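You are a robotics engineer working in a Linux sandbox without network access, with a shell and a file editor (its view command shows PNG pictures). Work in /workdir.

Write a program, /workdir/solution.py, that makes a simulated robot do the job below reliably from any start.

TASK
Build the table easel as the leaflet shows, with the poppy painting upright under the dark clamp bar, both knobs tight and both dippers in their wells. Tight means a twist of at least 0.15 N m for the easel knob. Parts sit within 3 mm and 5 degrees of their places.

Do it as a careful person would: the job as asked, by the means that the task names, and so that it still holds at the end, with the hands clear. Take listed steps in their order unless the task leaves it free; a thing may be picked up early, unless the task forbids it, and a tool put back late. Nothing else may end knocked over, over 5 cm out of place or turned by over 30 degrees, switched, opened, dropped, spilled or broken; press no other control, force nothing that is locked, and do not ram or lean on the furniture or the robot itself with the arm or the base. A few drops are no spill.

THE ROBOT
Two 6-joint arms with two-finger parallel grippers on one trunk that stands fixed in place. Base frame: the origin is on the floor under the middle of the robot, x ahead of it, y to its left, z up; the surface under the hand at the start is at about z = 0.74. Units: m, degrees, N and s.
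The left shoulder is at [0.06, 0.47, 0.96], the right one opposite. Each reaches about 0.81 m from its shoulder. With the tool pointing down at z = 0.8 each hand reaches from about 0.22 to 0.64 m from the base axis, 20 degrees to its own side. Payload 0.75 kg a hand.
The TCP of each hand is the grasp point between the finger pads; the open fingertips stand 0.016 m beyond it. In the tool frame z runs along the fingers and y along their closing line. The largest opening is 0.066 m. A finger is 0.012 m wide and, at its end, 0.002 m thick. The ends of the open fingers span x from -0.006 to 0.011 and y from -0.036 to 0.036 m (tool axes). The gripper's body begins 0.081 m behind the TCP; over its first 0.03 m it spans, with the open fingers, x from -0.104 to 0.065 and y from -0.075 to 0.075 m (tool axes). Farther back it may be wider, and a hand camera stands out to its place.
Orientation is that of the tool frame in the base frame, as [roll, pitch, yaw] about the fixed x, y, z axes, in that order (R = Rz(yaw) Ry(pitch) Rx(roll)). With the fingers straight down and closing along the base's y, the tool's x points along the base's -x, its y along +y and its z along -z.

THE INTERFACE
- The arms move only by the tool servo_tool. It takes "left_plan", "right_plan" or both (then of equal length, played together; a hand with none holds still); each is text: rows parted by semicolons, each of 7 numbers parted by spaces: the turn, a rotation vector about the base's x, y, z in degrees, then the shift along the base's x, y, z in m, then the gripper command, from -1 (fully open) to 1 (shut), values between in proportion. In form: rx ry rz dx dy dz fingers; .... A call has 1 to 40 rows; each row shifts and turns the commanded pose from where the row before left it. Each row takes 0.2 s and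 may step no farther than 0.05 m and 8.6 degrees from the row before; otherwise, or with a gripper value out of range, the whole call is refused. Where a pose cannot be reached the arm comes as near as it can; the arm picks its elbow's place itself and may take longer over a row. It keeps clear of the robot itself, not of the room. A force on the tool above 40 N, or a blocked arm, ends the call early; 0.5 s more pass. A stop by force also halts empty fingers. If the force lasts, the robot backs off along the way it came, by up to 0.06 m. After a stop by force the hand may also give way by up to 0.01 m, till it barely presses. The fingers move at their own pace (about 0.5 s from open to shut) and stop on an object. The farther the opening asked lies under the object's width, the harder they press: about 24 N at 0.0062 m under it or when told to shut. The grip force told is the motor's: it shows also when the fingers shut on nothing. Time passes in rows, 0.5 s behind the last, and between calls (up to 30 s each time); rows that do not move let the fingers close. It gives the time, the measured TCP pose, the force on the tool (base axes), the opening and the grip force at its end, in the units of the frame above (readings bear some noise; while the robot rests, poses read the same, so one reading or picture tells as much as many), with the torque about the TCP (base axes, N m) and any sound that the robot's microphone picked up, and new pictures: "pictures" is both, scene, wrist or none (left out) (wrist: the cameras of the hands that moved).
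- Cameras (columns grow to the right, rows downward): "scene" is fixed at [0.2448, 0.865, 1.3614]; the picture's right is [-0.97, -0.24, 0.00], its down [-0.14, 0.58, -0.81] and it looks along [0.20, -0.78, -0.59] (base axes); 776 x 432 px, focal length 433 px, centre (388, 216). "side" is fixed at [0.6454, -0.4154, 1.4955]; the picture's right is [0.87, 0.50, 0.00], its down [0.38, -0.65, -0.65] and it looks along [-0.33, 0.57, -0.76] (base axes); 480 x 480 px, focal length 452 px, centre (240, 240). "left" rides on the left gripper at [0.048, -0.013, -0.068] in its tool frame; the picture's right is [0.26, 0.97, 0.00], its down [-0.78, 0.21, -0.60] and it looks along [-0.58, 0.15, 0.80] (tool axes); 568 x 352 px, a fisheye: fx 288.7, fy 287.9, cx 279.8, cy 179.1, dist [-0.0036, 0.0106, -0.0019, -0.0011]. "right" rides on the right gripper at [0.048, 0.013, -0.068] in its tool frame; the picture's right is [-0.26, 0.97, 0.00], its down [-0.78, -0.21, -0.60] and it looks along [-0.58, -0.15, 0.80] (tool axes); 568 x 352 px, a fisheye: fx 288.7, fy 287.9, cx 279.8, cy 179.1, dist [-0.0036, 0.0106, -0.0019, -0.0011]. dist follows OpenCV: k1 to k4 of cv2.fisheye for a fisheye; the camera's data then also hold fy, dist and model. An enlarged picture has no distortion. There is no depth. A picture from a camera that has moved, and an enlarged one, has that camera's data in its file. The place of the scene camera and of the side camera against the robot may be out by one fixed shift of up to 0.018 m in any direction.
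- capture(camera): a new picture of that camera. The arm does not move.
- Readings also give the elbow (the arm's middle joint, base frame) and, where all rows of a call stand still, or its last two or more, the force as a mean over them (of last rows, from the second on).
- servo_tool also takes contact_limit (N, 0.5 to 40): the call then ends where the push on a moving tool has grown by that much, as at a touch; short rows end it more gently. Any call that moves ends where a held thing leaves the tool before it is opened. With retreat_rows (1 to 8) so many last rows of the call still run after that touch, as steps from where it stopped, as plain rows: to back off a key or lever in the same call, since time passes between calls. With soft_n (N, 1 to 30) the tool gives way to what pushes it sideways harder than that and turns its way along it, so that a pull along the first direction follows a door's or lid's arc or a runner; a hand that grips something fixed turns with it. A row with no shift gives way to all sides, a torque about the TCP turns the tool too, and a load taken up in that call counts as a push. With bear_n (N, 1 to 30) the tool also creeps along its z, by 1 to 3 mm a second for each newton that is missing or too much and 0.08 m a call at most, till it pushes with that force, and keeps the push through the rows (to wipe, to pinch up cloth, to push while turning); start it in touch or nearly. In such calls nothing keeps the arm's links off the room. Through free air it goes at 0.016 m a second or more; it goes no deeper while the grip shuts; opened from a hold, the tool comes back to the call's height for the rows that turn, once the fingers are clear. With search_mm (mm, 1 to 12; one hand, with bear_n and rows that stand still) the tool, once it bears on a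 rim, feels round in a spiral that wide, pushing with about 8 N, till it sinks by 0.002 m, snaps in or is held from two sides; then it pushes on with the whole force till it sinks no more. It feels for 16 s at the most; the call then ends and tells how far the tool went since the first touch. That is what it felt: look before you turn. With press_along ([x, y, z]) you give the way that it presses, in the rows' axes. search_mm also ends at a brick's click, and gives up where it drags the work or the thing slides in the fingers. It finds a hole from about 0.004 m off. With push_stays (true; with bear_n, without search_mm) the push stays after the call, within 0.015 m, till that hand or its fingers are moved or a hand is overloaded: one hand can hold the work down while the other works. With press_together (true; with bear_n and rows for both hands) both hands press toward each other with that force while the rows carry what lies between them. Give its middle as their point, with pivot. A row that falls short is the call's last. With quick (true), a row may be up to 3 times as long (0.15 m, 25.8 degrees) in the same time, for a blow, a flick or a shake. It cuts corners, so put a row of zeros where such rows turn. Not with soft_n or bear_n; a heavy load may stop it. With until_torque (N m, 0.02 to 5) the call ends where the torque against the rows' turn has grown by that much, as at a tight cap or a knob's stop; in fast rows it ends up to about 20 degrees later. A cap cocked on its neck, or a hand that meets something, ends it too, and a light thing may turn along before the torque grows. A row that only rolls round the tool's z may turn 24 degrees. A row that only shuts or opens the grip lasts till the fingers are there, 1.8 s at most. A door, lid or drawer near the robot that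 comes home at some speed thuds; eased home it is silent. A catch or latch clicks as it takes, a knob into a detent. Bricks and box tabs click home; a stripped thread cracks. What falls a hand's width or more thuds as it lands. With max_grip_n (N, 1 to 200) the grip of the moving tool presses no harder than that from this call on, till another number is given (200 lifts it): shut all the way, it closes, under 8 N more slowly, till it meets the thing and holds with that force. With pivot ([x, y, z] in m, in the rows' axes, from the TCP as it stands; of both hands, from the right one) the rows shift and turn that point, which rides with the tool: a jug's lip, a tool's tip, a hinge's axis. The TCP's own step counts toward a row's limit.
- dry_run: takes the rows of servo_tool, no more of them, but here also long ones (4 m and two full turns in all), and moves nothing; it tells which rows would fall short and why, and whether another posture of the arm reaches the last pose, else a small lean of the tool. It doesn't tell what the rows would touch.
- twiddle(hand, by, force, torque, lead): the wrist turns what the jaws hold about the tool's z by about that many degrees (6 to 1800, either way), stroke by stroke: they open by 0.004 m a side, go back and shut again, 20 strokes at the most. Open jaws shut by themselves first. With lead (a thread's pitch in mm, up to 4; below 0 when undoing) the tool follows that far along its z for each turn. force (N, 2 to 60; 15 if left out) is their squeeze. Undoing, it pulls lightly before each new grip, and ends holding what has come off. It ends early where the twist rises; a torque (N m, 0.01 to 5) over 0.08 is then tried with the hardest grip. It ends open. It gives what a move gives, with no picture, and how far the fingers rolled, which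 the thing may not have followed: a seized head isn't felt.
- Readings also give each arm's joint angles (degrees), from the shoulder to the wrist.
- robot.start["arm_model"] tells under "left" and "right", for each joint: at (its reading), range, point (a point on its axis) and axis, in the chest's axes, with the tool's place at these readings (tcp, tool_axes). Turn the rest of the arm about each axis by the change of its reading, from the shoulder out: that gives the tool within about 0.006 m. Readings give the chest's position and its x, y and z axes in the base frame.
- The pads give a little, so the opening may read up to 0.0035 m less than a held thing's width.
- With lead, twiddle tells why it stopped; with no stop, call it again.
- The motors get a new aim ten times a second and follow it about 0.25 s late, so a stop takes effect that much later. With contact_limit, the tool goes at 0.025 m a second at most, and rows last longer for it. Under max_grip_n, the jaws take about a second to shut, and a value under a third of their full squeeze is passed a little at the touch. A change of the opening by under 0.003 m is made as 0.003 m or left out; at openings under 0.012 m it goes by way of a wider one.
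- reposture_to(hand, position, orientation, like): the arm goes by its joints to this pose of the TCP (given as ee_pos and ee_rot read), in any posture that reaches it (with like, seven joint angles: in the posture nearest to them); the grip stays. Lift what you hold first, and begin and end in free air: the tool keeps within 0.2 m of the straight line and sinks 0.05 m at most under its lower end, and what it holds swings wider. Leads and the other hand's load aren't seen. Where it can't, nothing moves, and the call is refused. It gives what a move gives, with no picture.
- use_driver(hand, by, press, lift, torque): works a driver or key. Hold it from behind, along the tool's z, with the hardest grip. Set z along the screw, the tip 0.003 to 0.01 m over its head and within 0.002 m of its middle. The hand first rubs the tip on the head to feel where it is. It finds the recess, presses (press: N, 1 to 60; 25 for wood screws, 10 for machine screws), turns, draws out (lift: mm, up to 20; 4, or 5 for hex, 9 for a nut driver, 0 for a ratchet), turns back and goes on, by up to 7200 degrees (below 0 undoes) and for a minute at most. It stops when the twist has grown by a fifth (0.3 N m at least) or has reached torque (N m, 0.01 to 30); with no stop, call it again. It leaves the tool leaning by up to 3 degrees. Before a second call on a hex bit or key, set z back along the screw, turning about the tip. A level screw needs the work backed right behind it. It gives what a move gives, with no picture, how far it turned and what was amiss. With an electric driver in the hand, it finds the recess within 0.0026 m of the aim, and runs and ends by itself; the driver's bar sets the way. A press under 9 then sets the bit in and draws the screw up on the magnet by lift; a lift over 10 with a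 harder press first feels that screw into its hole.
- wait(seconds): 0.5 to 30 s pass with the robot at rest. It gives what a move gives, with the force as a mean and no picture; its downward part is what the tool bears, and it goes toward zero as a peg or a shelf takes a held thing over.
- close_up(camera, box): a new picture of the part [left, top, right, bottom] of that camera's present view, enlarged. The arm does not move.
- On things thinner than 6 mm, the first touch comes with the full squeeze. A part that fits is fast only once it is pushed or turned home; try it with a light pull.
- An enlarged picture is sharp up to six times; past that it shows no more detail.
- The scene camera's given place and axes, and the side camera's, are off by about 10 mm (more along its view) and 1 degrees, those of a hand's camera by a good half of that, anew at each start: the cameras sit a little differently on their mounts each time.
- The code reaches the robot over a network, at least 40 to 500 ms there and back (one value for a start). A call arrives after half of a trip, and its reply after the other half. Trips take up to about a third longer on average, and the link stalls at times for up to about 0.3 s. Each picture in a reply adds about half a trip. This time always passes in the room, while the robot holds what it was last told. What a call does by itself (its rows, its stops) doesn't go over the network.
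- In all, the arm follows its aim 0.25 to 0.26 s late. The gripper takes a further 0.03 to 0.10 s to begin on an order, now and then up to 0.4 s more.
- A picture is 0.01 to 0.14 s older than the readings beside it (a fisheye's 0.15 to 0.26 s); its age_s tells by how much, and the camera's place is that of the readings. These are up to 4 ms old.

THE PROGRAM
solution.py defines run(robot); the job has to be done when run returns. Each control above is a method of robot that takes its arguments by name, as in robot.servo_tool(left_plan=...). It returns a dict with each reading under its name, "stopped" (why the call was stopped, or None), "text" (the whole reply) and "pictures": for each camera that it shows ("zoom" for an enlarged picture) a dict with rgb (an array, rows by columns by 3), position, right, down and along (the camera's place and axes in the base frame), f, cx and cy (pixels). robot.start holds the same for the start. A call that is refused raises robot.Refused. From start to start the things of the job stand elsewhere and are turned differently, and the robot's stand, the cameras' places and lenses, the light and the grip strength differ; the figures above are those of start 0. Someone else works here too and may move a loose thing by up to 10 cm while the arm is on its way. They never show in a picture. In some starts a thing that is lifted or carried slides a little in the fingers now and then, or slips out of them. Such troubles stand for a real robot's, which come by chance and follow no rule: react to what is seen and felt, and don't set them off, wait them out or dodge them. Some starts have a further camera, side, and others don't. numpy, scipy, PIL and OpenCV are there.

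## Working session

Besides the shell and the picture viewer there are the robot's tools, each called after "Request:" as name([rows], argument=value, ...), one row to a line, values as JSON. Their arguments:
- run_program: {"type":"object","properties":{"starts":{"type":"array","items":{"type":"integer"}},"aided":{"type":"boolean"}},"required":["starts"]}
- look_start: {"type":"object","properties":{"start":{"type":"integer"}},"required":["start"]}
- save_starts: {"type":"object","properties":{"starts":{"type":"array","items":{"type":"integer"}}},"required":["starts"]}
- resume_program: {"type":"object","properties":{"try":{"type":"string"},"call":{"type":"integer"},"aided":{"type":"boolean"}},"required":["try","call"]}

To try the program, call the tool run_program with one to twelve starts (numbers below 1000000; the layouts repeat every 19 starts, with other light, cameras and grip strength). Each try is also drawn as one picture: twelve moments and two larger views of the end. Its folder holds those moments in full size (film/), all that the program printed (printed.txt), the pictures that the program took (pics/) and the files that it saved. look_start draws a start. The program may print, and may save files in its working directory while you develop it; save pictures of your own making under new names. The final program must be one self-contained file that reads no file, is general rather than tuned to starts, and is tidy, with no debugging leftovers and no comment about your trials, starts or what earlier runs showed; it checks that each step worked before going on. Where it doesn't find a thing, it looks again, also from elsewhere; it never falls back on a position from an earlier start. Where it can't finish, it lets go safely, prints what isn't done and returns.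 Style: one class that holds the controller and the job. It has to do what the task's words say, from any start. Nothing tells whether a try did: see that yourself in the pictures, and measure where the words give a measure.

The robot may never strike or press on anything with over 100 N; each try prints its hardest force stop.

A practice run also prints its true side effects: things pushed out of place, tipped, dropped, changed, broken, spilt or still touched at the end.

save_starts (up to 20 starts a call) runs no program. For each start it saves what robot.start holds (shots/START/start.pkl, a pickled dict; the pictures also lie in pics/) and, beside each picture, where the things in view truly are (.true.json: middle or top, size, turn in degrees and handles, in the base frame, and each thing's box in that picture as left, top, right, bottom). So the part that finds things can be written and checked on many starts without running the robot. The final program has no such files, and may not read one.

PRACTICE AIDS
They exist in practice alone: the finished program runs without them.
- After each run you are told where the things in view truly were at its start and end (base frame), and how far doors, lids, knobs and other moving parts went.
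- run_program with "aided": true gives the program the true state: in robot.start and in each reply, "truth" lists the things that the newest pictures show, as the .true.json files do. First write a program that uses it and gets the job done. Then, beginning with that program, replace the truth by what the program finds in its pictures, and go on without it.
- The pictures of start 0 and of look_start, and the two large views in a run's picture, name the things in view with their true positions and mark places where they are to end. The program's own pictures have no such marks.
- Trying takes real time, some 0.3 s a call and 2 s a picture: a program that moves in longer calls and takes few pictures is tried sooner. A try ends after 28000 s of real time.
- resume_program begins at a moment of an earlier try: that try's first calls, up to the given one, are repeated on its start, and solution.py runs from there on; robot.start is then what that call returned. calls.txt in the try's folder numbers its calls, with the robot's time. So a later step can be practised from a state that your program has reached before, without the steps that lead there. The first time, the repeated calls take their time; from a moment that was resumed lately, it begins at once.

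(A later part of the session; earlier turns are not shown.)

```bash
cd /workdir; cat src/70_handling.py src/80_fitting.py
```

```text
    # ------------------------------------------------------------ handling

    def in_hand(self, name, doubt):
        """A doubt in the frame of the hand that holds a thing, as a doubt of the thing."""
        A = adjoint(inverse(self.frames[name].T))
        return A @ doubt @ A.T

    def check_hold(self, hand):
        arm = self.arms[hand]
        if arm.load and arm.opening < max(arm.width - 8, 1):
            name, arm.load = arm.load, None
            self.add(name, 'table', shift(z=-TABLE_HEIGHT), SHOVED)
            self.lost.add(name)
            require(False, f'the {name} slipped out of the fingers')

    def mark_load(self, hand, view):
        """Notes where the load's edges show in the hand's own camera."""
        arm = self.arms[hand]
        line, arm.marks = self.outline_in(view, arm.load), None
        if len(line.uv):
            offset, strength = edges_across(view.tones, line, 4)
            line.uv += offset[:, :1] * line.normal
            line.slopes = line.slopes @ adjoint(inverse(self.frames[arm.load].T))
            sharp = strength[:, 0] > .4
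            arm.marks = Record(**{key: value[sharp] for key, value in vars(line).items()}) if sharp.sum() > 15 else None

    def track_load(self, hand, view, slack):
        """Finds the marked edges again and moves the load with them. Tells whether they were found."""
        arm, root = self.arms[hand], np.linalg.cholesky(SLIDE)
        offset, strength = edges_across(view.tones, arm.marks, 30)
        tries = np.r_[np.zeros((1, 6)), self.random.normal(size=(40, 6))]
        slide, rest, fits = pull_onto_edges(arm.marks.slopes @ root, arm.marks.scale, offset, strength, tries[0], tries, np.geomspace(1.2, .2, 9))
        still = (strength * np.exp(-.5 * (offset / np.maximum(.2 * arm.marks.scale, .8)[:, None]) ** 2)).max(1) > .2
        moved = fits.sum() > 1.05 * still.sum() + 2
        if (fits if moved else still).mean() < (.7 if moved else .5):
            return False
        self.loosen(arm.load, self.in_hand(arm.load, root @ rest @ root.T * (2 if moved else slack ** 2)))
        if moved:
            self.frames[arm.load].T = twist(root @ slide) @ self.frames[arm.load].T
            self.mark_load(hand, view)
        return True

    def measure_load(self, hand, view):
        name = self.arms[hand].load
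        self.arms[hand].marks = None
        if self.sight(hand, name, self.in_hand(name, spread([4, 20, 4], [10, 1, 10], GRIP_POINT)), view=view):
            self.mark_load(hand, view)

    def check_load(self, hand, slack=.7):
        """Looks whether the load has slid in the fingers, and if so how far."""
        arm = self.arms[hand]
        if arm.skewed:
            return self.close_on(arm.skewed)
        view = self.snap(hand)
        tracked = arm.marks and self.track_load(hand, view, slack)
        if not tracked:
            self.loosen(arm.load, self.in_hand(arm.load, SLIDE * slack ** 2))
        if not tracked or self.blur(arm.load, hand) > 8:
            self.measure_load(hand, view)

    def close_on(self, plan, lightly=False):
        """Shuts the fingers. They centre the thing and square it as far as it gives way; along the pads it stays where it was."""
        hand, name, arm, skew = plan.hand, plan.name, self.arms[plan.hand], abs(plan.skew)
        off = untwist(self.relative(name, hand) @ plan.grip) * [0, 1, 0, 1, 0, 1]
        self.set_fingers(hand, plan.width - .8 if lightly else 0)
        view = self.snap(hand)
        arm.skewed = plan if lightly or skew and arm.opening > plan.width + 1 else None
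        if not max(plan.width - 5, 1) < arm.opening < plan.width + 5 + skew / 3:
            self.set_fingers(hand, plan.width + GAP + skew / 3)
            self.back_off(hand)
            self.lost.update([] if self.frames[name].parent in HANDS else [name])
            require(False, f'the fingers missed the {name}')
        arm.load, arm.width = name, plan.width
        left = np.sign(plan.skew) * np.clip(np.arctan2(arm.opening - plan.width + 1, 16) / DEG, 0, skew)
        self.add(name, hand, twist(off) @ inverse(plan.grip @ skewed(left)), np.zeros((6, 6)))
        self.loosen(name, self.in_hand(name, spread([1.5 + min(skew / 4, 3), 2, 1.5 + skew / 8], [1.5, .5, 1.5], GRIP_POINT)))
        self.measure_load(hand, view)

    def release(self, hand):
        arm = self.arms[hand]
        arm.load = None
        self.set_fingers(hand, arm.width + GAP)

    def back_off(self, hand):
        self.glide(hand, self.place(hand) @ shift(z=-BACK_OFF), 6)

    def approach(self, hand, name, tool, opening):
        """Brings the open fingers round a thing and makes sure on the way that it still is where it was seen."""
        planned, built_in = self.place(name), name in self.things('base')
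        self.tried[name, hand].append(tails(planned @ tool))
        require(self.room(hand, self.joints(hand)[None])[0] > 25 or self.park(hand), f'the {hand} hand could not get clear')
        self.set_fingers(hand, opening)
        self.move_to(hand, planned @ tool @ shift(z=-BACK_OFF))
        for back, tolerance in ((20, [1, 1, 1, 2, 1.5, 4]), (0, [.8, .8, .8, 1.5, 1, 1.5])):
            self.loosen(name, spread([.2, .2, .5], [1, 1, .3]))
            if not self.sight(hand, name, *((SHOVED, 'base') if built_in else (spread([3, 3, 5], [8, 8, 3]),))):
                self.lost.update([] if self.frames[name].parent in HANDS else [name])
                self.glide(hand, planned @ tool @ shift(z=-BACK_OFF))
                require(False, f'the {name} is not where it was seen')
            if back and np.linalg.norm(((self.place(name) - planned) @ tool)[:3, 3]) > 10:
                self.move_to(hand, self.place(name) @ tool @ shift(z=-BACK_OFF))
            goal = self.place(name) @ tool @ shift(z=-back)
            if not self.settle(hand, hand, goal, tolerance, 5) and np.abs(step_between(goal, self.place(hand))).max() > 6:
                self.back_off(hand)
                require(False, f'the fingers could not get round the {name}')

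    def grasp(self, plan):
        """A skewed grip is light till the thing has been raised, since it would jam the thing in its holder."""
        self.approach(plan.hand, plan.name, plan.grip @ skewed(plan.skew), plan.width + GAP + abs(plan.skew) / 3)
        self.close_on(plan, lightly=plan.skew != 0)

    def pick_up(self, plan):
        self.park(OTHER[plan.hand])
        self.grasp(plan)
        self.lift(plan.hand)

    def lift(self, hand):
        """Raises the load, and raises it further while that frees it from what is round it."""
        for rise in (LIFT, 18, 18):
            tools = shift(z=[0, rise]) @ self.place(hand)
            here, there = self.room(hand, self.postures(hand, tools)[0])
            if rise < LIFT and not self.arms[hand].skewed and (here > 26 or there < here + 3):
                break
            self.glide(hand, tools[1], 4)
            self.check_load(hand)

    def hand_over(self, giver, plan):
        self.park(plan.hand)
        self.move_to(giver, plan.place @ self.relative(giver, plan.name))
        self.check_load(giver)
        self.grasp(plan)
        self.release(giver)
        self.back_off(giver)
        self.park(giver)
        self.check_load(plan.hand)

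    def set_down(self, hand, place):
        """Stands the load on the table or a board."""
        name = self.arms[hand].load
        self.park(OTHER[hand])
        self.move_to(hand, shift(z=LIFT) @ place @ self.relative(hand, name))
        self.check_load(hand)
        self.settle(hand, name, shift(z=12) @ place, [1, 1, 1, 2, 2, 3])
        self.glide(hand, shift(z=-4) @ place @ self.relative(hand, name), 3, touching=True)
        self.add(name, 'table', inverse(self.place('table')) @ place, spread(.5, 3) if name != 'base' else spread([.1, .1, 2], [3, 3, .2]))
        self.release(hand)
        self.back_off(hand)
        if not self.sight(hand, name, SHOVED):
            self.lost.add(name)
            require(False, f'the {name} does not stand where it was put')

    def bring(self, kind, seat):
        """Fetches a part, unless a hand has it already, and changes the grip till it can seat the part."""
        for _ in range(5):
            target = self.place('base') @ seat
            if not self.named(kind, HANDS):
                require(self.named(kind, ['table']), f'the {kind} was not found')
                plan = self.plan_fetch(self.named(kind, ['table']), target)
                require(plan, f'no grip can bring the {kind} to its place')
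                self.pick_up(plan)
            name = self.named(kind, HANDS)[0]
            hand = self.frames[name].parent
            grip, width = self.relative(hand, name), self.arms[hand].width
            merit = self.rate_seating(hand, name, target, grip[None], np.array([width]))
            if merit.max() > -np.inf:
                self.relabel(name, inverse(PARTS[kind].twins[np.argmax(merit)]))
                return hand, name
            puts = {either: self.rate_grips(either, name, target) for either in HANDS}
            passing = self.plan_passing(hand, name, grip, width, puts)
            if passing:
                self.hand_over(hand, passing)
            else:
                relay = self.plan_relay(hand, name, grip, width, puts)
                require(relay, f'the grip on the {name} cannot be changed for one that seats it')
                self.set_down(hand, relay.place)
        require(False, f'the {kind} never came into a grip that seats it')

    # ------------------------------------------------------------ fitting a part

    def nudge_easel(self):
        """Allows for what a touch may have done to the easel."""
        self.loosen('base', NUDGED)
        self.loosen('mast', MAST_PLAY / 2)

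    def inspect(self, hand, name, spot, doubt, across=None, avoid=None, reach=130):
        """Looks with a free hand at a part and at the easel round a spot. Tells whether both were made out."""
        around = {other: self.edge_points(other, spot, reach) for other in self.things('base') if other != name}
        around = sorted((other for other in around if len(around[other]) > 10), key=lambda other: -len(around[other]))[:3] or ['base']
        groups = [self.edge_points(name, spot, reach), *(self.edge_points(other, spot, reach) for other in around)]
        if not self.go_look(hand, [np.concatenate(groups[1:]), groups[0]], across=across, avoid=avoid):
            return False
        view = self.snap(hand, np.concatenate(groups))
        return bool(view and self.sight_easel(view, around) and self.follow_up(view, name, doubt))

    def sight_easel(self, view, names):
        """Aligns parts of the easel; if none fits, the easel is sought farther off."""
        names = sorted(names, key=lambda name: -len(self.outline_in(view, name).uv))
        found = self.follow_up(view, names[0], SHOVED, 'base')
        return any([found] + [(self.align(view, name) or 0) >= FITS for name in names[1:]])

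    def crosswise(self, hand):
        return unit(self.place(hand + ' camera')[:3, 2] * [1, 1, 0])

    def over_seat(self, name, seat, height):
        return self.place(HOSTS[self.frames[name].kind]) @ seat @ shift(z=height)

    def error_at(self, name, seat):
        """How far a part is from a seat, in the seat's axes."""
        return untwist(inverse(self.over_seat(name, seat, 0)) @ self.place(name))

    def slide(self, hand, name, seat, height, pace=3.):
        """Moves the load along its seat's axis."""
        self.glide(hand, self.over_seat(name, seat, height) @ self.relative(hand, name), pace, touching=True)

    def line_up(self, hand, name, seat):
        """Brings the load over its seat and measures, from several sides, how the two lie to each other.
        A post is then held lightly, so that its tapered end can find the socket."""
        kind, watcher = self.frames[name].kind, OTHER[hand]
        entry = PARTS[kind].entry
        self.set_fingers(hand, 0)
        for _ in range(2):
            hover = self.over_seat(name, seat, entry + HOVER) @ self.relative(hand, name)
            if np.linalg.norm(step_between(self.place(hand), hover)) > 12:
                self.move_to(hand, hover)
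            self.check_load(hand)
        if kind == 'post':
            self.set_fingers(hand, self.arms[hand].width - 1.8)
        tools = self.over_seat(name, seat, np.linspace(entry + HOVER, 0, 4)) @ self.relative(hand, name)
        avoid = self.swept(hand, np.r_[tools, tools[-1:] @ shift(z=-BACK_OFF)])
        spot, seen = self.over_seat(name, seat, entry)[:3, 3], 0
        for look in range(6):
            seen += self.inspect(watcher, name, spot, self.in_hand(name, spread([4, 8, 4], [5, 2, 5], GRIP_POINT)),
                                 self.crosswise(watcher) if look else None, avoid)
            if seen >= 2 and np.diag(self.doubt(name, HOSTS[kind]))[3:5].max() < 1.2 ** 2:
                break
        require(seen, f'the {name} and its place could not be seen together')

    def come_down(self, hand, name, seat):
        """Brings the load to just over its entry. All the last steps go down, so that no joint has to turn back."""
        entry = PARTS[self.frames[name].kind].entry
        self.settle(hand, name, self.over_seat(name, seat, entry + HOVER), [1.5, 1.5, 1.5, 3, 3, 5], 3)
        self.check_load(hand, .3)
        for attempt in range(5):
            for height in entry + np.array([14, 10.5, 7, 4, 1.5]):
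                self.glide(hand, self.over_seat(name, seat, height) @ self.relative(hand, name), 3)
            if np.all(np.abs(self.error_at(name, seat @ shift(z=height))) < np.multiply([.8, .8, .5, .8, .8, 3], 1 + attempt / 4)):
                return
        require(False, f'the {name} could not be lined up')

    def wiggle(self, hand, name, seat, height):
        """Turns the load slowly to and fro for as long as it stays behind the height that it is sent to."""
        for start, end in ((0, 2), (2, 0), (0, -2), (-2, 0), (0, 4), (4, -4), (-4, 0)):
            if self.error_at(name, seat)[5] > height + 2.5:
                tools = self.over_seat(name, seat, height) @ turn(Z, np.linspace(start, end, abs(end - start) * 5 // 2 + 1))
                self.follow(hand, self.postures(hand, tools @ self.relative(hand, name))[0], touching=True)

    def lower(self, hand, name, seat):
        """Lowers the load along its seat's axis. If it catches before it is well in, it is raised again."""
        kind = self.frames[name].kind
        part, rest = PARTS[kind], self.rest_height(name)
        self.come_down(hand, name, seat)
        heights = [height for height in part.entry - np.r_[2, 8, 18, 28, 38, 60:300:35] if height > rest + 3] + [rest - 1]
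        for k, height in enumerate(heights):
            self.slide(hand, name, seat, height)
            if k == 1 and kind in ('post', 'dipper'):
                self.wiggle(hand, name, seat, height)
            if k in (1, 4) or height == heights[-1]:
                self.check_load(hand, .5)
            error = self.error_at(name, seat @ shift(z=height))
            if error[5] > (5.5 if k < 2 else 8) or np.abs(error[:2]).max() > 5:
                break
        if height == heights[-1] or self.error_at(name, seat)[5] < part.engaged:
            self.press_home(hand, name, seat)
        if self.error_at(name, seat)[5] > part.engaged or kind == 'knob' and not self.on_stud(hand, name, seat):
            self.slide(hand, name, seat, part.entry + HOVER, 4)
            require(False, f'the {name} caught on its way down')

    def rest_height(self, name):
        """The height over its seat down to which a part goes without being turned."""
        return THREAD_RISE * max(1 - self.turned.get(name, 0) / THREAD_TURN, 0) if self.frames[name].kind == 'knob' else 0.

    def press_home(self, hand, name, seat):
        rest = self.rest_height(name)
        for press in PARTS[self.frames[name].kind].presses:
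            height = self.error_at(name, seat)[5]
            if press == 3 or height > rest + press / 3:
                self.slide(hand, name, seat, max(rest, height - 3) - press, 2)

    def seat_part(self, name, seat, rise=0.):
        """Enters a part as one of the easel, free only in the ways that its seat leaves it."""
        kind = self.frames[name].kind
        self.add(name, 'base' if kind == 'dipper' else 'mast', seat @ shift(z=rise),
                 spread(.25 if kind == 'post' else [.7, .5, .5], [3 if kind == 'painting' else .4, .5, 2]))
        self.lost.discard(name)

    def let_go(self, hand, name, seat):
        """Leaves a part in its seat. It may stay as high as it was, or slide down."""
        self.glide(hand, self.place(hand), touching=True)
        rise = max(self.error_at(name, seat)[5], 0) / 2
        self.seat_part(name, seat, rise)
        self.loosen(name, spread(0, rise * Z))
        self.release(hand)

    def withdraw(self, hand):
        self.back_off(hand)
        self.nudge_easel()
        self.park(hand)

    def insert(self, hand, name, seat):
        self.turned.pop(name, None)
        self.park(OTHER[hand])
        self.line_up(hand, name, seat)
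        self.lower(hand, name, seat)
        (self.start_knob if self.frames[name].kind == 'knob' else self.let_go)(hand, name, seat)
        self.withdraw(hand)

    def check_seated(self, name, seat):
        """Measures a part that was let go, and tells whether it sits in its seat."""
        spot, seen = self.solids(name).mean((0, 1)), 0
        near, far = sorted(HANDS, key=lambda hand: np.linalg.norm(self.place(hand + ' camera')[:3, 3] - spot))
        for look, hand in enumerate((near, near, near, far, far)):
            seen += self.inspect(hand, name, spot, spread([3, 3, 2], [3, 3, 8]), self.crosswise(hand) if look else None, reach=170)
            off = untwist(inverse(seat) @ self.frames[name].T)
            off = np.abs(off) * [1, 1, len(PARTS[self.frames[name].kind].twins) < 6, 1, 1, off[5] > 0]
            if seen and np.all(off + np.sqrt(np.diag(self.doubt(name, self.frames[name].parent))) < TOLERANCE - .5):
                break
        self.lost.update([] if seen else [name])
        require(seen, f'the {name} could not be seen in its place')
        return np.all(off < TOLERANCE - .2)

    def refit(self, name, seat):
        """Takes hold again of a part that doesn't sit right. It is pressed home, or lifted out if it is beside its seat."""
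        plan = self.plan_fetch([name], self.place('base') @ seat)
        require(plan, f'the {name} does not sit right and cannot be reached')
        self.park(OTHER[plan.hand])
        beside = np.abs(self.error_at(name, seat)[3:5]).max() > 2.5
        self.grasp(plan)
        if beside and self.frames[name].kind in ('painting', 'dipper'):
            self.slide(plan.hand, name, seat, PARTS[self.frames[name].kind].entry + HOVER)
        else:
            self.press_home(plan.hand, name, seat)
            self.let_go(plan.hand, name, seat)
            self.withdraw(plan.hand)

    # ------------------------------------------------------------ the knobs

    def swing(self, hand, seat, grip, start, end, press=-5.):
        """Turns the tool about the stud, from one angle to another. Unless it presses, it first rises clear of the head rail."""
        angles = np.linspace(start, end, int(abs(end - start) / 7) + 2)
        path = self.postures(hand, self.place('mast') @ seat @ shift(z=-press) @ turn(Z, angles) @ grip)[0]
        return self.follow(hand, path if press > 0 else [self.joints(hand), path[0], *path], touching=press > 0)

    def on_stud(self, hand, name, seat):
        """Looks from the side whether the held knob has gone over the stud's tip, down to the thread."""
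        self.nudge_easel()
        self.inspect(OTHER[hand], name, self.place(name)[:3, 3], self.in_hand(name, SLIDE), Z)
        return np.all(np.abs(self.error_at(name, seat @ shift(z=THREAD_RISE))[3:]) < [2.5, 2.5, 2])

    def start_knob(self, hand, name, seat):
        """Gives the knob its first turn, pressed onto the stud, and lets it go."""
        self.park(OTHER[hand])
        grip = self.relative(hand, name)
        stroke = max(self.strokes(hand, name, self.place('mast') @ seat @ THREAD_START, grip[None])[0, 0], FIRST_STROKE)
        self.swing(hand, seat @ shift(z=THREAD_RISE), grip, 0, -stroke, 3)
        self.turned[name] = stroke
        self.seat_part(name, seat, self.rest_height(name))
        self.release(hand)
        self.swing(hand, self.frames[name].T, grip, -stroke, 0)

    def regrip_knob(self, hand, name, grip, angle):
        """Turns the open fingers back to the start of the stroke and shuts them on the knob."""
        arm = self.arms[hand]
        self.swing(hand, self.frames[name].T, grip, angle, 0)
        self.loosen('base', NUDGED / 4)
        self.follow_up(self.snap(hand), name, SHOVED / 3, 'base')
        self.settle(hand, hand, self.place(name) @ grip, [1.5, 1.5, 3, 1.2, 1.2, 1.5], 4)
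        self.set_fingers(hand, 0)
        return arm.opening > arm.width - 3

    def tighten(self, name, seat):
        """Screws a knob down stroke by stroke. Near the end of the thread it goes in small steps and feels the twist."""
        self.seat_part(name, seat, self.rest_height(name))
        plan = self.plan_strokes(name, self.place('mast') @ seat)
        require(plan, f'no hand can turn the {name}')
        hand, angle, free, firm, limit = plan.hand, plan.middle, [.1], [], self.turned[name] + 1.5 * THREAD_TURN
        self.park(OTHER[hand])
        self.arms[hand].width = PARTS['knob'].widths[0]
        self.approach(hand, name, turn(Z, angle) @ plan.grip, self.arms[hand].width + GAP)
        while len(firm) < 2 and self.turned[name] < limit:
            held, angle, felt = self.regrip_knob(hand, name, plan.grip, angle), 0, []
            while held and angle > -plan.stroke and len(firm) < 2 and sum(twist > TIGHT / 2 for twist in felt) < 5:
                step = min(max(THREAD_TURN - 150 - self.turned[name], 8), plan.stroke + angle)
                self.swing(hand, self.frames[name].T, plan.grip, angle, angle - step, 1)
                angle, self.turned[name] = angle - step, self.turned[name] + step
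                total = self.place('mast')[:3, :3] @ seat[:3, 2] @ self.reply[hand + '_ft_torque']
                felt.append(total - np.median(free))
                if step > 8:
                    free.append(total)
                elif felt[-1] > TIGHT:
                    firm.append(felt[-1])
            self.seat_part(name, seat, self.rest_height(name))
            self.release(hand)
            if not held:
                break
        else:
            self.swing(hand, self.frames[name].T, plan.grip, angle, plan.middle)
        self.withdraw(hand)
        require(len(firm) >= 2, f'the {name} did not get tight')
```

```bash
cd /workdir; cat src/90_job.py src/67_survey.py; cat dev/logged.py
```

```text
    # ------------------------------------------------------------ the steps

    def tidy(self, name):
        """Stands a small part that lies askew, or where the easel is to be built, upright on a board."""
        part = PARTS[self.frames[name].kind]
        room = self.room_for('left', self.runs(part.poses), part.widths + GAP, FLOOR)
        puts = dict.fromkeys(HANDS, self.merit(1, room) - part.costs)
        require(name not in self.lost, f'the {name} was not found')
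        for _ in range(3):
            if self.frames[name].parent == 'table':
                T = inverse(self.bench()) @ self.place(name)
                stray = T[2, 2] < .97 or T[2, 3] < BOARD_TOP / 2 and abs(T[0, 3]) < 150
                plan = stray and self.plan_detour(self.ways_to_take([name], puts)[1], self.plan_relay, 0, puts)
                if not plan:
                    return
                self.pick_up(plan)
            hand = self.frames[name].parent
            relay = self.plan_relay(hand, name, self.relative(hand, name), self.arms[hand].width, puts)
            require(relay, f'there is no place to stand the {name}')
            self.set_down(hand, relay.place)

    def sites(self):
        """Poses for the base between the boards, as near to the robot as the table allows."""
        front = np.concatenate([self.solids(board) for board in BOARDS])[..., 0].min()
        ahead, aside, yaw = grid([-28, -5, 20, 45, 70], np.arange(-48, 49, 12), np.arange(0, 360, 15))
        sites = shift(0, self.bench()[1, 3] + aside, self.place('table')[2, 3]) @ turn(Z, yaw)
        sites = shift(front + ahead - carried(sites, MODELS['base'].solids)[..., 0].min((1, 2))) @ sites
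        return sites[self.vacant(sites)]

    def vacant(self, sites):
        return clearance(carried(sites @ shift(z=12), MODELS['base'].solids), self.scenery(['base'])) > 9

    def order(self):
        """The seats in the leaflet's order. Of a pair, the one farther from the hand that is likely to come is first."""
        for kind, seats in SEATS.items():
            away = (self.place('base') @ seats)[:, :3, 3] - SHOULDER['right' if kind == 'dipper' else 'left'][:3, 3]
            yield from ((kind, seats[index]) for index in np.argsort(-np.linalg.norm(away, axis=1)))

    def rehearse(self, site, to_beat):
        """Plans the whole build with the base at a site, on a copy of the belief and with room to spare, and gives its merit."""
        real, total = (self.frames, self.covariance, self.keep_out), 0.
        self.frames, self.covariance = {name: Record(**vars(frame)) for name, frame in real[0].items()}, real[1].copy()
        self.keep_out = np.r_[self.keep_out, FURNITURE[:1] + [6, 0, 16]]
        self.add('base', 'table', inverse(self.place('table')) @ site, NUDGED)
        for kind, seat in self.order():
            names = self.named(kind, ['table'])
            plan = self.plan_fetch(names, site @ seat)
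            name, total = (plan.name, total + plan.merit - 3) if plan else (names[0], total - 20)
            self.seat_part(name, seat)
            if kind == 'knob':
                strokes = self.plan_strokes(name, site @ seat)
                total += min(strokes.merit + .5, 0) if strokes else -20
            if total < to_beat:
                break
        self.frames, self.covariance, self.keep_out = real
        return total

    def plan_carrying(self, site, start=None):
        """How the base is best taken up to be stood at a site, or None."""
        part, fixed = PARTS['base'], self.scenery(['base'])
        merits = np.array([self.rate_taking(hand, 'base', place=start)[0, 0] - part.costs
                           + self.rate(hand, self.runs(site @ part.poses, LIFT * Z), part.widths + GAP, fixed) for hand in HANDS])
        k, g = np.unravel_index(np.argmax(merits), merits.shape)
        if merits[k, g] > -np.inf and self.vacant(site[None])[0]:
            return Record(name='base', hand=HANDS[k], skew=0, grip=part.poses[g], width=part.widths[g], merit=merits[k, g])

    def choose_site(self):
        """Where the arms can work on the easel best. More sites are tried while none allows every step."""
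        sites, tried = self.sites(), []
        best, chosen = self.rehearse(self.place('base'), -60) + 1, self.place('base')
        for spacing, site in product((20, 5), sites[np.argsort(-self.rate_sites(sites))]):
            wanted = 14 if best > -18 else 600 / spacing
            if len(tried) < wanted and all(np.linalg.norm(step_between(site, other)) > spacing for other in tried):
                carrying = self.plan_carrying(site)
                if carrying:
                    tried.append(site)
                    merit = self.rehearse(site, best) + (carrying.merit - 3) / 3
                    best, chosen = (merit, site) if merit > best else (best, chosen)
        return chosen

    def next_stop(self):
        """The site or, where the arm would have to stretch, a place on the way from which the grip can be changed."""
        best, chosen = self.plan_carrying(self.site).merit + .4, self.site
        for stop in self.random.permutation(self.sites())[:80 * (best < 2.4)]:
            legs = self.plan_carrying(stop), self.plan_carrying(self.site, stop)
            merit = min(leg.merit if leg else 0 for leg in legs)
            best, chosen = (merit, stop) if merit > best else (best, chosen)
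        return chosen

    def place_base(self):
        """Stands the base at the best site."""
        def arrived():
            return np.all(np.abs(untwist(inverse(self.site) @ self.place('base'))) < [4, 4, 5, 15, 15, 8])

        require(not self.lost, f'not found: {", ".join(self.lost)}')
        if not self.named('base', HANDS):
            if self.site is None or not arrived() and not self.plan_carrying(self.site):
                self.site = self.choose_site()
            if arrived():
                return
            self.stop = self.next_stop()
            self.pick_up(self.plan_carrying(self.stop))
        self.set_down(self.frames['base'].parent, self.stop)
        if self.stop is not self.site:
            self.place_base()
        require(arrived(), 'the base does not stand at its site')

    def fit(self, kind, seat):
        """Puts a part into one of its seats, going on from wherever an earlier attempt has left it."""
        name = next((name for name in self.named(kind, ['base', 'mast']) if np.linalg.norm(self.error_at(name, seat)[3:5]) < 30), None)
        if name is None:
            hand, name = self.bring(kind, seat)
            self.insert(hand, name, seat)
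        if kind == 'knob':
            self.tighten(name, seat)
        if not self.check_seated(name, seat):
            if kind != 'knob':
                self.refit(name, seat)
            require(False, f'the {name} did not sit right')

    def clear(self, hand):
        """Lays down whatever the hand still holds, as flat as the grip allows, and parks the hand."""
        arm = self.arms[hand]
        if arm.load:
            lying = turn(X, 90) if arm.load == 'painting' else LOOKS[self.frames[arm.load].kind].rests[0]
            for slant in (0, 15, 30, 45, 60):
                tilts = turn(X, slant) @ turn(Z, AROUND) @ lying
                places, eases = self.plan_standing(hand, arm.load, self.relative(hand, arm.load), arm.width, tilts, 2000)
                if len(places):
                    break
            require(len(places), f'there is no free place for the {arm.load}')
            self.set_down(hand, places[np.argmax(eases)])
        require(self.park(hand), f'the {hand} arm found no clear way back')

    def persist(self, step, *arguments, attempts=8):
        """Tries a step till it works, and looks the table over after each setback."""
        for attempt in range(attempts):
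            try:
                if attempt and step not in (self.survey, self.clear):
                    self.review()
                step(*arguments)
                return True
            except (RuntimeError, ValueError, LookupError, self.robot.Refused) as setback:
                print('Setback:', setback)
        return False

    def steps(self):
        yield 'finding the parts', self.survey, ()
        for name in SOUGHT[-4:]:
            yield f'clearing the {name} away', self.tidy, (name,)
        yield 'standing the base', self.place_base, ()
        for kind, seat in list(self.order()):
            yield f'fitting the {kind}', self.fit, (kind, seat)

    def build(self):
        undone = next((what for what, step, arguments in self.steps() if not self.persist(step, *arguments)), None)
        for hand in HANDS:
            self.persist(self.clear, hand, attempts=3)
        print(f'Not done: {undone}, and the steps after it.' if undone else 'The easel is built.')


def run(robot):
    EaselBuilder(robot).build()
    # ------------------------------------------------------------ surveying

    def free_hands(self):
        return [hand for hand in HANDS if not self.arms[hand].load]

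    def stand_aside(self, hand):
        """Parks an empty hand, wide open, where its arm hides least of the table from the fixed cameras."""
        points = np.transpose(grid(np.arange(280, 700, 40), np.arange(-450, 560, 40), [TABLE_HEIGHT + 20]))
        eyes = [self.place(camera + ' camera') for camera in self.fixed_cameras]
        mounts = np.concatenate([carried(eye, np.array(bulk(-40, 40, -40, 40, -60, 20).solids)) for eye in eyes])

        def hiding(q):
            solids = self.swept(hand, self.tool_at(hand, q[None]))
            return (sum(hidden(points, eye[:3, 3], solids).mean() for eye in eyes) + (clearance(solids[None], mounts)[0] < 20)
                    + np.abs(q - PARKED).sum() / 3000)

        postures = [np.r_[swing, fold, PARKED[3:]] for swing, fold in product((5, -25, -55), (PARKED[1:3], [-55, 115]))]
        if any(self.park(hand, q) for q in sorted(postures, key=hiding)[:3]):
            self.set_fingers(hand, FULL_OPENING)

    def find_base(self):
        """Finds the base in one view, of a fixed camera or else of a hand. Gives the middles of the areas round it."""
        middle = np.transpose(grid([380, 480, 580], [-100, 50, 200], [TABLE_HEIGHT]))
        for cameras in (self.fixed_cameras, HANDS[:1], HANDS[1:], HANDS[:1]):
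            views = []
            for camera in cameras:
                if camera not in HANDS or self.go_look(camera, [middle], distance=(330, 420), pitch=(135, 178), eagerness=0):
                    self.retain(self.snap(camera), views)
            finds = sorted(((self.seek([view], 'base', 'base'), view) for view in views), key=lambda find: -find[0].score)
            for found, view in finds:
                self.enter('base', 'base', found)
                if found.score > .48 and self.register(view, ['base']):
                    return self.place('base')[:3, 3] + [[-20, aside, 0] for aside in (270, 0, -270)]
                self.lost.add('base')
        require(False, 'the base was not found')

    def overlook(self):
        """The fixed cameras' views of each area, and the things that show in them but fit in none."""
        views, shown, fitting = [], set(), set()
        area = np.transpose(grid([-200, -70, 70, 200], [-170, 0, 170], [0, 60]))
        for camera, middle in product(self.fixed_cameras, self.areas):
            view = self.snap(camera, middle + area)
            if view and not any(all(view.picture[key] == other.picture[key] for key in ('f', 'cx', 'cy')) for other in views):
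                self.retain(view, views)
                fitting.update(self.register(view, self.things()))
                shown.update(name for name in self.things() if len(self.outline_in(view, name).uv) > 20)
        return views, shown - fitting

    def look_over(self, hand, views, names):
        """Adds two views of a hand's side of the table and of the named things there. Gives the things that fit in them."""
        near = [name for name in names if name in SOUGHT[2:] and (self.place(name)[1, 3] > self.areas[1, 1]) == (hand == 'left')]
        groups = [self.edge_points(hand + ' board'), self.edge_points('base')]
        groups += [np.concatenate([self.edge_points(name) for name in near])] * 2 if near else []
        sighted = set()
        for eagerness in (.5, -.3):
            if self.go_look(hand, groups, avoid=LOW_AIR, distance=(260, 380), pitch=(130, 178), eagerness=eagerness):
                self.retain(self.snap(hand), views)
                fitting = self.register(views[-1], self.things())
                if not fitting and self.register(views[-1], [name for name in self.things() if name not in names]):
                    fitting = [name for name in self.things() if (self.align(views[-1], name) or 0) >= FITS]
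                sighted.update(fitting)
                if not fitting:
                    views.pop()
        self.park(hand)
        return sighted

    def search(self, views, names):
        """Seeks things in the views, and adds views of the hands till each is also made out from close by."""
        sighted = set()
        for attempt in range(5):
            sighted -= {name for name in names if self.relocate(views, name)}
            names = [name for name in names if name not in sighted]
            for hand in self.free_hands() if names and attempt < 4 else ():
                sighted |= self.look_over(hand, views, names)
        self.lost.update(name for name in names if name in SOUGHT[2:])

    def bench(self):
        """The frame on the table between the boards: x along their row, y toward the back."""
        left, right = (self.place(board)[:3, 3] for board in BOARDS)
        return shift(*(left + right) / 2) @ turn(Z, heading(right - left))

    def calibrate(self, hand):
        """Measures where a hand's camera sits, by the fingers: first by their dark shape, then by their edges."""
        fingers, camera, fits = [hand + ' finger+', hand + ' finger-'], self.frames[hand + ' camera'], []
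        for opening in (FULL_OPENING, 40, 20):
            self.set_fingers(hand, opening)
            view = self.snap(hand)
            for reach in () if fits else (8, 8, 5, 3, 1.5):
                moves = self.random.normal(size=(2000, 3)) * self.random.uniform(0, 1.5 * reach, (2000, 1))
                darkness = sum(contrast(view.tones, self.outline_in(view, name), moves, reach / 4) for name in fingers)
                self.add(view.frame, hand, shift(*-moves[np.argmax(darkness)]) @ camera.T, spread(.5, 2))
                camera = self.frames[view.frame]
            fits += [self.align(view, name) or 0 for name in fingers]
        return np.median(fits) >= FITS

    def survey(self):
        """Measures the grippers in their own cameras and finds all things. The arms then keep out of the space
        behind and beside the boards, where the leaflet and other people's things are."""
        self.keep_out = np.r_[FURNITURE, LOW_AIR]
        for hand in HANDS:
            calibrated = self.calibrate(hand)
            self.stand_aside(hand)
            require(calibrated, f'the {hand} camera could not make out its fingers')
        self.areas = self.find_base()
        self.add('mast', 'base', np.eye(4), MAST_PLAY)
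        self.search(self.overlook()[0], SOUGHT)
        behind = carried(self.bench() @ shift(0, 180) @ turn(X, -25), np.array(bulk(-600, 600, 0, 50, 0, 290).solids))
        beside = [carried(self.place(board) @ shift(-275 * side), np.array(bulk(-130, 130, 0, 290, 0, 63).solids))
                  for board, side in BOARDS.items()]
        self.keep_out = np.concatenate([FURNITURE, behind, *beside])

    def review(self):
        """Seeks anew whatever is lost or no longer shows where it was."""
        for hand in self.free_hands():
            self.stand_aside(hand)
        self.nudge_easel()
        views, missing = self.overlook()
        seats = {name: self.frames[name].T for name in self.lost if self.frames[name].parent != 'table'}
        self.search(views, [name for name in ('base', *SOUGHT)
                            if name in self.lost or name in missing and self.frames[name].parent == 'table'])
        for name in self.lost & set(seats):
            self.seat_part(name, seats[name])

from aid import *
import traceback
class Logged(Debug):
    def say(s,*a): print('[%d]'%s.robot.n,*a,flush=True)
    record=None
    def view(s,camera,picture):
        if s.record is not None: s.record.append((camera,picture,{k:v for k,v in s.reply.items() if k not in('pictures','truth')}))
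        return super().view(camera,picture)
    def survey(s):
        s.record=[]; super().survey()
        pickle.dump(dict(start=s.robot.start,views=s.record),open('views.pk','wb')); s.record=None
        s.say('things',' | '.join('%s %.0f %.0f %.0f %.0f'%(n,*apply(s.place(n),MODELS[s.frames[n].kind].middle),heading(s.place(n)[:3,2 if 'post' in n else 0])) for n in s.things()),'LOST',s.lost)
    def seek(s,views,name,kind):
        f=super().seek(views,name,kind); s.found=f; return f
    def relocate(s,views,name):
        r=super().relocate(views,name); f=s.found
        if r: s.say('   found',name,'%.2f'%f.score,'askew'*f.askew,np.round(apply(f.T,MODELS[s.frames[name].kind].middle)),'up',np.round(f.T[2,:3],2),'yaw %.0f'%heading(f.T[:3,2 if 'post' in name else 0]),len(views))
        return r
    def register(s,view,names):
        r=super().register(view,names)
        if not r: s.say('   unregistered',view.camera,view.n)
        return r
    def search(s,views,names):
        s.say('search',names if len(names)<12 else 'all'); super().search(views,names); s.say('searched; lost',s.lost)
    def choose_site(s):
        s.rehearsing=True; s.merits=[]; t=time.process_time(); r=super().choose_site(); s.rehearsing=False
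        s.say('site',r[:2,3].round(),'%.0f'%heading(r[:3,0]),np.round(s.merits,1).tolist(),'cpu %.0f'%(time.process_time()-t)); return r
    rehearsing=False
    def rehearse(s,site,to_beat):
        r=super().rehearse(site,to_beat); s.merits.append(r); return r
    def pick_up(s,plan):
        s.say('pick',plan.name,plan.hand,'skew',plan.skew,'merit %.2f'%plan.merit,plan.grip[:3,3].round(),plan.grip[:3,2])
        return super().pick_up(plan)
    def close_on(s,plan,*f,**k):
        off=untwist(s.relative(plan.name,plan.hand)@plan.grip); super().close_on(plan,*f,**k); s.grip=plan.grip; a=s.arms[plan.hand]; s.say('  closed',off.round(1),untwist(s.relative(plan.name,plan.hand)@plan.grip).round(1),'%.1f'%a.opening,'marks',a.marks and len(a.marks.uv))
    def relabel(s,name,twin):
        super().relabel(name,twin); s.grip=inverse(twin)@s.grip
    def check_load(s,hand,*a):
        s.how=''; super().check_load(hand,*a); n=s.arms[hand].load; s.say('  load',s.how or 'kept',untwist(s.relative(n,hand)@s.grip).round(1),'blur %.1f'%s.blur(n,hand),'%.1f'%s.arms[hand].opening)
    how=''
    def track_load(s,hand,*a):
        n=s.arms[hand].load; T=s.frames[n].T; r=super().track_load(hand,*a); s.how+='lost' if not r else '' if s.frames[n].T is T else 'MOVED'; return r
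    def measure_load(s,hand,view): s.how+='meas'; super().measure_load(hand,view)
    def come_down(s,hand,name,seat):
        n=s.robot.n; super().come_down(hand,name,seat); s.say('      came',s.robot.n-n,s.error_at(name,seat@shift(z=PARTS[s.frames[name].kind].entry+1.5)).round(1))
    def on_stud(s,hand,name,seat):
        e=s.error_at(name,seat).round(1); r=super().on_stud(hand,name,seat); s.say('  on stud',r,e,s.error_at(name,seat).round(1)); return r
    def glide(s,hand,goal,*a,**k):
        n=s.robot.n; r=super().glide(hand,goal,*a,**k)
        if n==s.robot.n: s.say('      glide refused',hand,step_between(s.place(hand),goal))
        return r
    def settle(s,hand,name,goal,*a,**k):
        n=s.robot.n; r=super().settle(hand,name,goal,*a,**k); A=s.arms[hand]; d=np.linalg.norm((links(hand,A.read+A.made_good)[3]-links(hand,A.read)[3])[:3,3])
        if d>5 or not r: s.say('      settle',name,r,s.robot.n-n,'made good %.1f'%d,untwist(inverse(goal)@s.place(name)).round(1))
        return r
    def send(s,hand,aims,touching=False,gone=np.zeros(6)):
        A=s.arms[hand]; before=np.r_[A.aim,A.read]; r=super().send(hand,aims,touching,gone)
        with open('sends.txt','a') as f: print(s.robot.n,HANDS.index(hand),int(touching),int(r),int(bool(A.load)),len(aims),*np.round(np.r_[before,aims[-1],A.read,gone],2),file=f)
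        return r
    def next_stop(s):
        r=super().next_stop()
        if r is not s.site: s.say('stopover',r[:2,3].round())
        return r
    def travel(s,hand,goal):
        r=super().travel(hand,goal)
        if not r: s.say('      no travel',hand,s.joints(hand).round(),goal.round(),s.room(hand,np.array([s.joints(hand),goal])).round())
        return r
    def release(s,hand):
        f=sys._getframe(1)
        if f.f_code.co_name=='tighten':
            name,felt,free=(f.f_locals[k] for k in ('name','felt','free'))
            if len(felt)>1 or not felt or len(free)<4: s.say('   stroke',s.turned[name],np.round(felt,2).tolist(),'%.2f'%np.median(free),[round(a.opening,1) for a in s.arms.values()])
        super().release(hand)
    def persist(s,step,*args,**k):
        def traced(*a):
            try: step(*a)
            except (ValueError,LookupError): traceback.print_exc(file=sys.stdout); raise
        return super().persist(step if step in (s.survey,s.clear) else traced,*args,**k)
    def plan_strokes(s,name,seat):
        p=super().plan_strokes(name,seat)
        if not s.rehearsing and p: s.say('  strokes',p.hand,p.stroke,'lean %.0f'%np.degrees(np.arccos(-p.grip[2,2])),'%.2f'%p.merit,s.turned[name])
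        return p
    def hand_over(s,giver,plan): s.say('handover',giver,plan.grip[:3,3].round(),plan.grip[:3,2]); return super().hand_over(giver,plan)
    def set_down(s,hand,place): s.say('set down',place[:3,3].round(),'%.0f'%heading(place[:3,0])); return super().set_down(hand,place)
    def wiggle(s,hand,name,seat,h):
        n=s.robot.n; super().wiggle(hand,name,seat,h)
        if n!=s.robot.n: s.say('      wiggled',s.robot.n-n,s.error_at(name,seat).round(1))
    def calibrate(s,hand):
        T=s.frames[hand+' camera'].T; r=super().calibrate(hand); s.say('calibrated',hand,r,step_between(T,s.frames[hand+' camera'].T).round(1)); return r
    def refit(s,name,seat): s.say('refit',name); return super().refit(name,seat)
    def inspect(s,hand,name,*a,**k):
        r=super().inspect(hand,name,*a,**k); s.say('  inspect',r,sd(s.doubt(name,HOSTS[s.frames[name].kind]))); return r
    def slide(s,hand,name,seat,height,*a):
        super().slide(hand,name,seat,height,*a); s.say('      slid %.0f'%height,s.error_at(name,seat@shift(z=height)).round(1),s.reply[hand+'_force'])
    def lower(s,hand,name,seat):
        try: return super().lower(hand,name,seat)
        finally: s.say('  lowered',s.error_at(name,seat).round(1),s.reply[hand+'_force'])
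    def check_seated(s,name,seat):
        r=super().check_seated(name,seat); s.say('  seated',r,untwist(inverse(seat)@s.frames[name].T).round(1)); return r
    def go(s,first=0,last=99):
        out=sys.stdout; sys.stdout=open('log.txt','w',buffering=1)
        try:
            for i,(what,step,args) in enumerate(s.steps()):
                if first<=i<=last:
                    s.say('STEP',i,what); ok=s.persist(step,*args,attempts=s.attempts); s.checkpoint('s%d'%i)
                    if not ok: print('NOT DONE',what); break
            else: print('ALL DONE')
            for h in HANDS: s.persist(s.clear,h,attempts=2)
        except Exception: traceback.print_exc(file=sys.stdout)
        s.flush()
        sys.stdout.close(); sys.stdout=out
        print(' | '.join(l.strip()[9*l.startswith('Setback'):][:70] for l in open('log.txt') if 'DONE' in l or 'etback' in l or 'Error' in l))
    attempts=6
```

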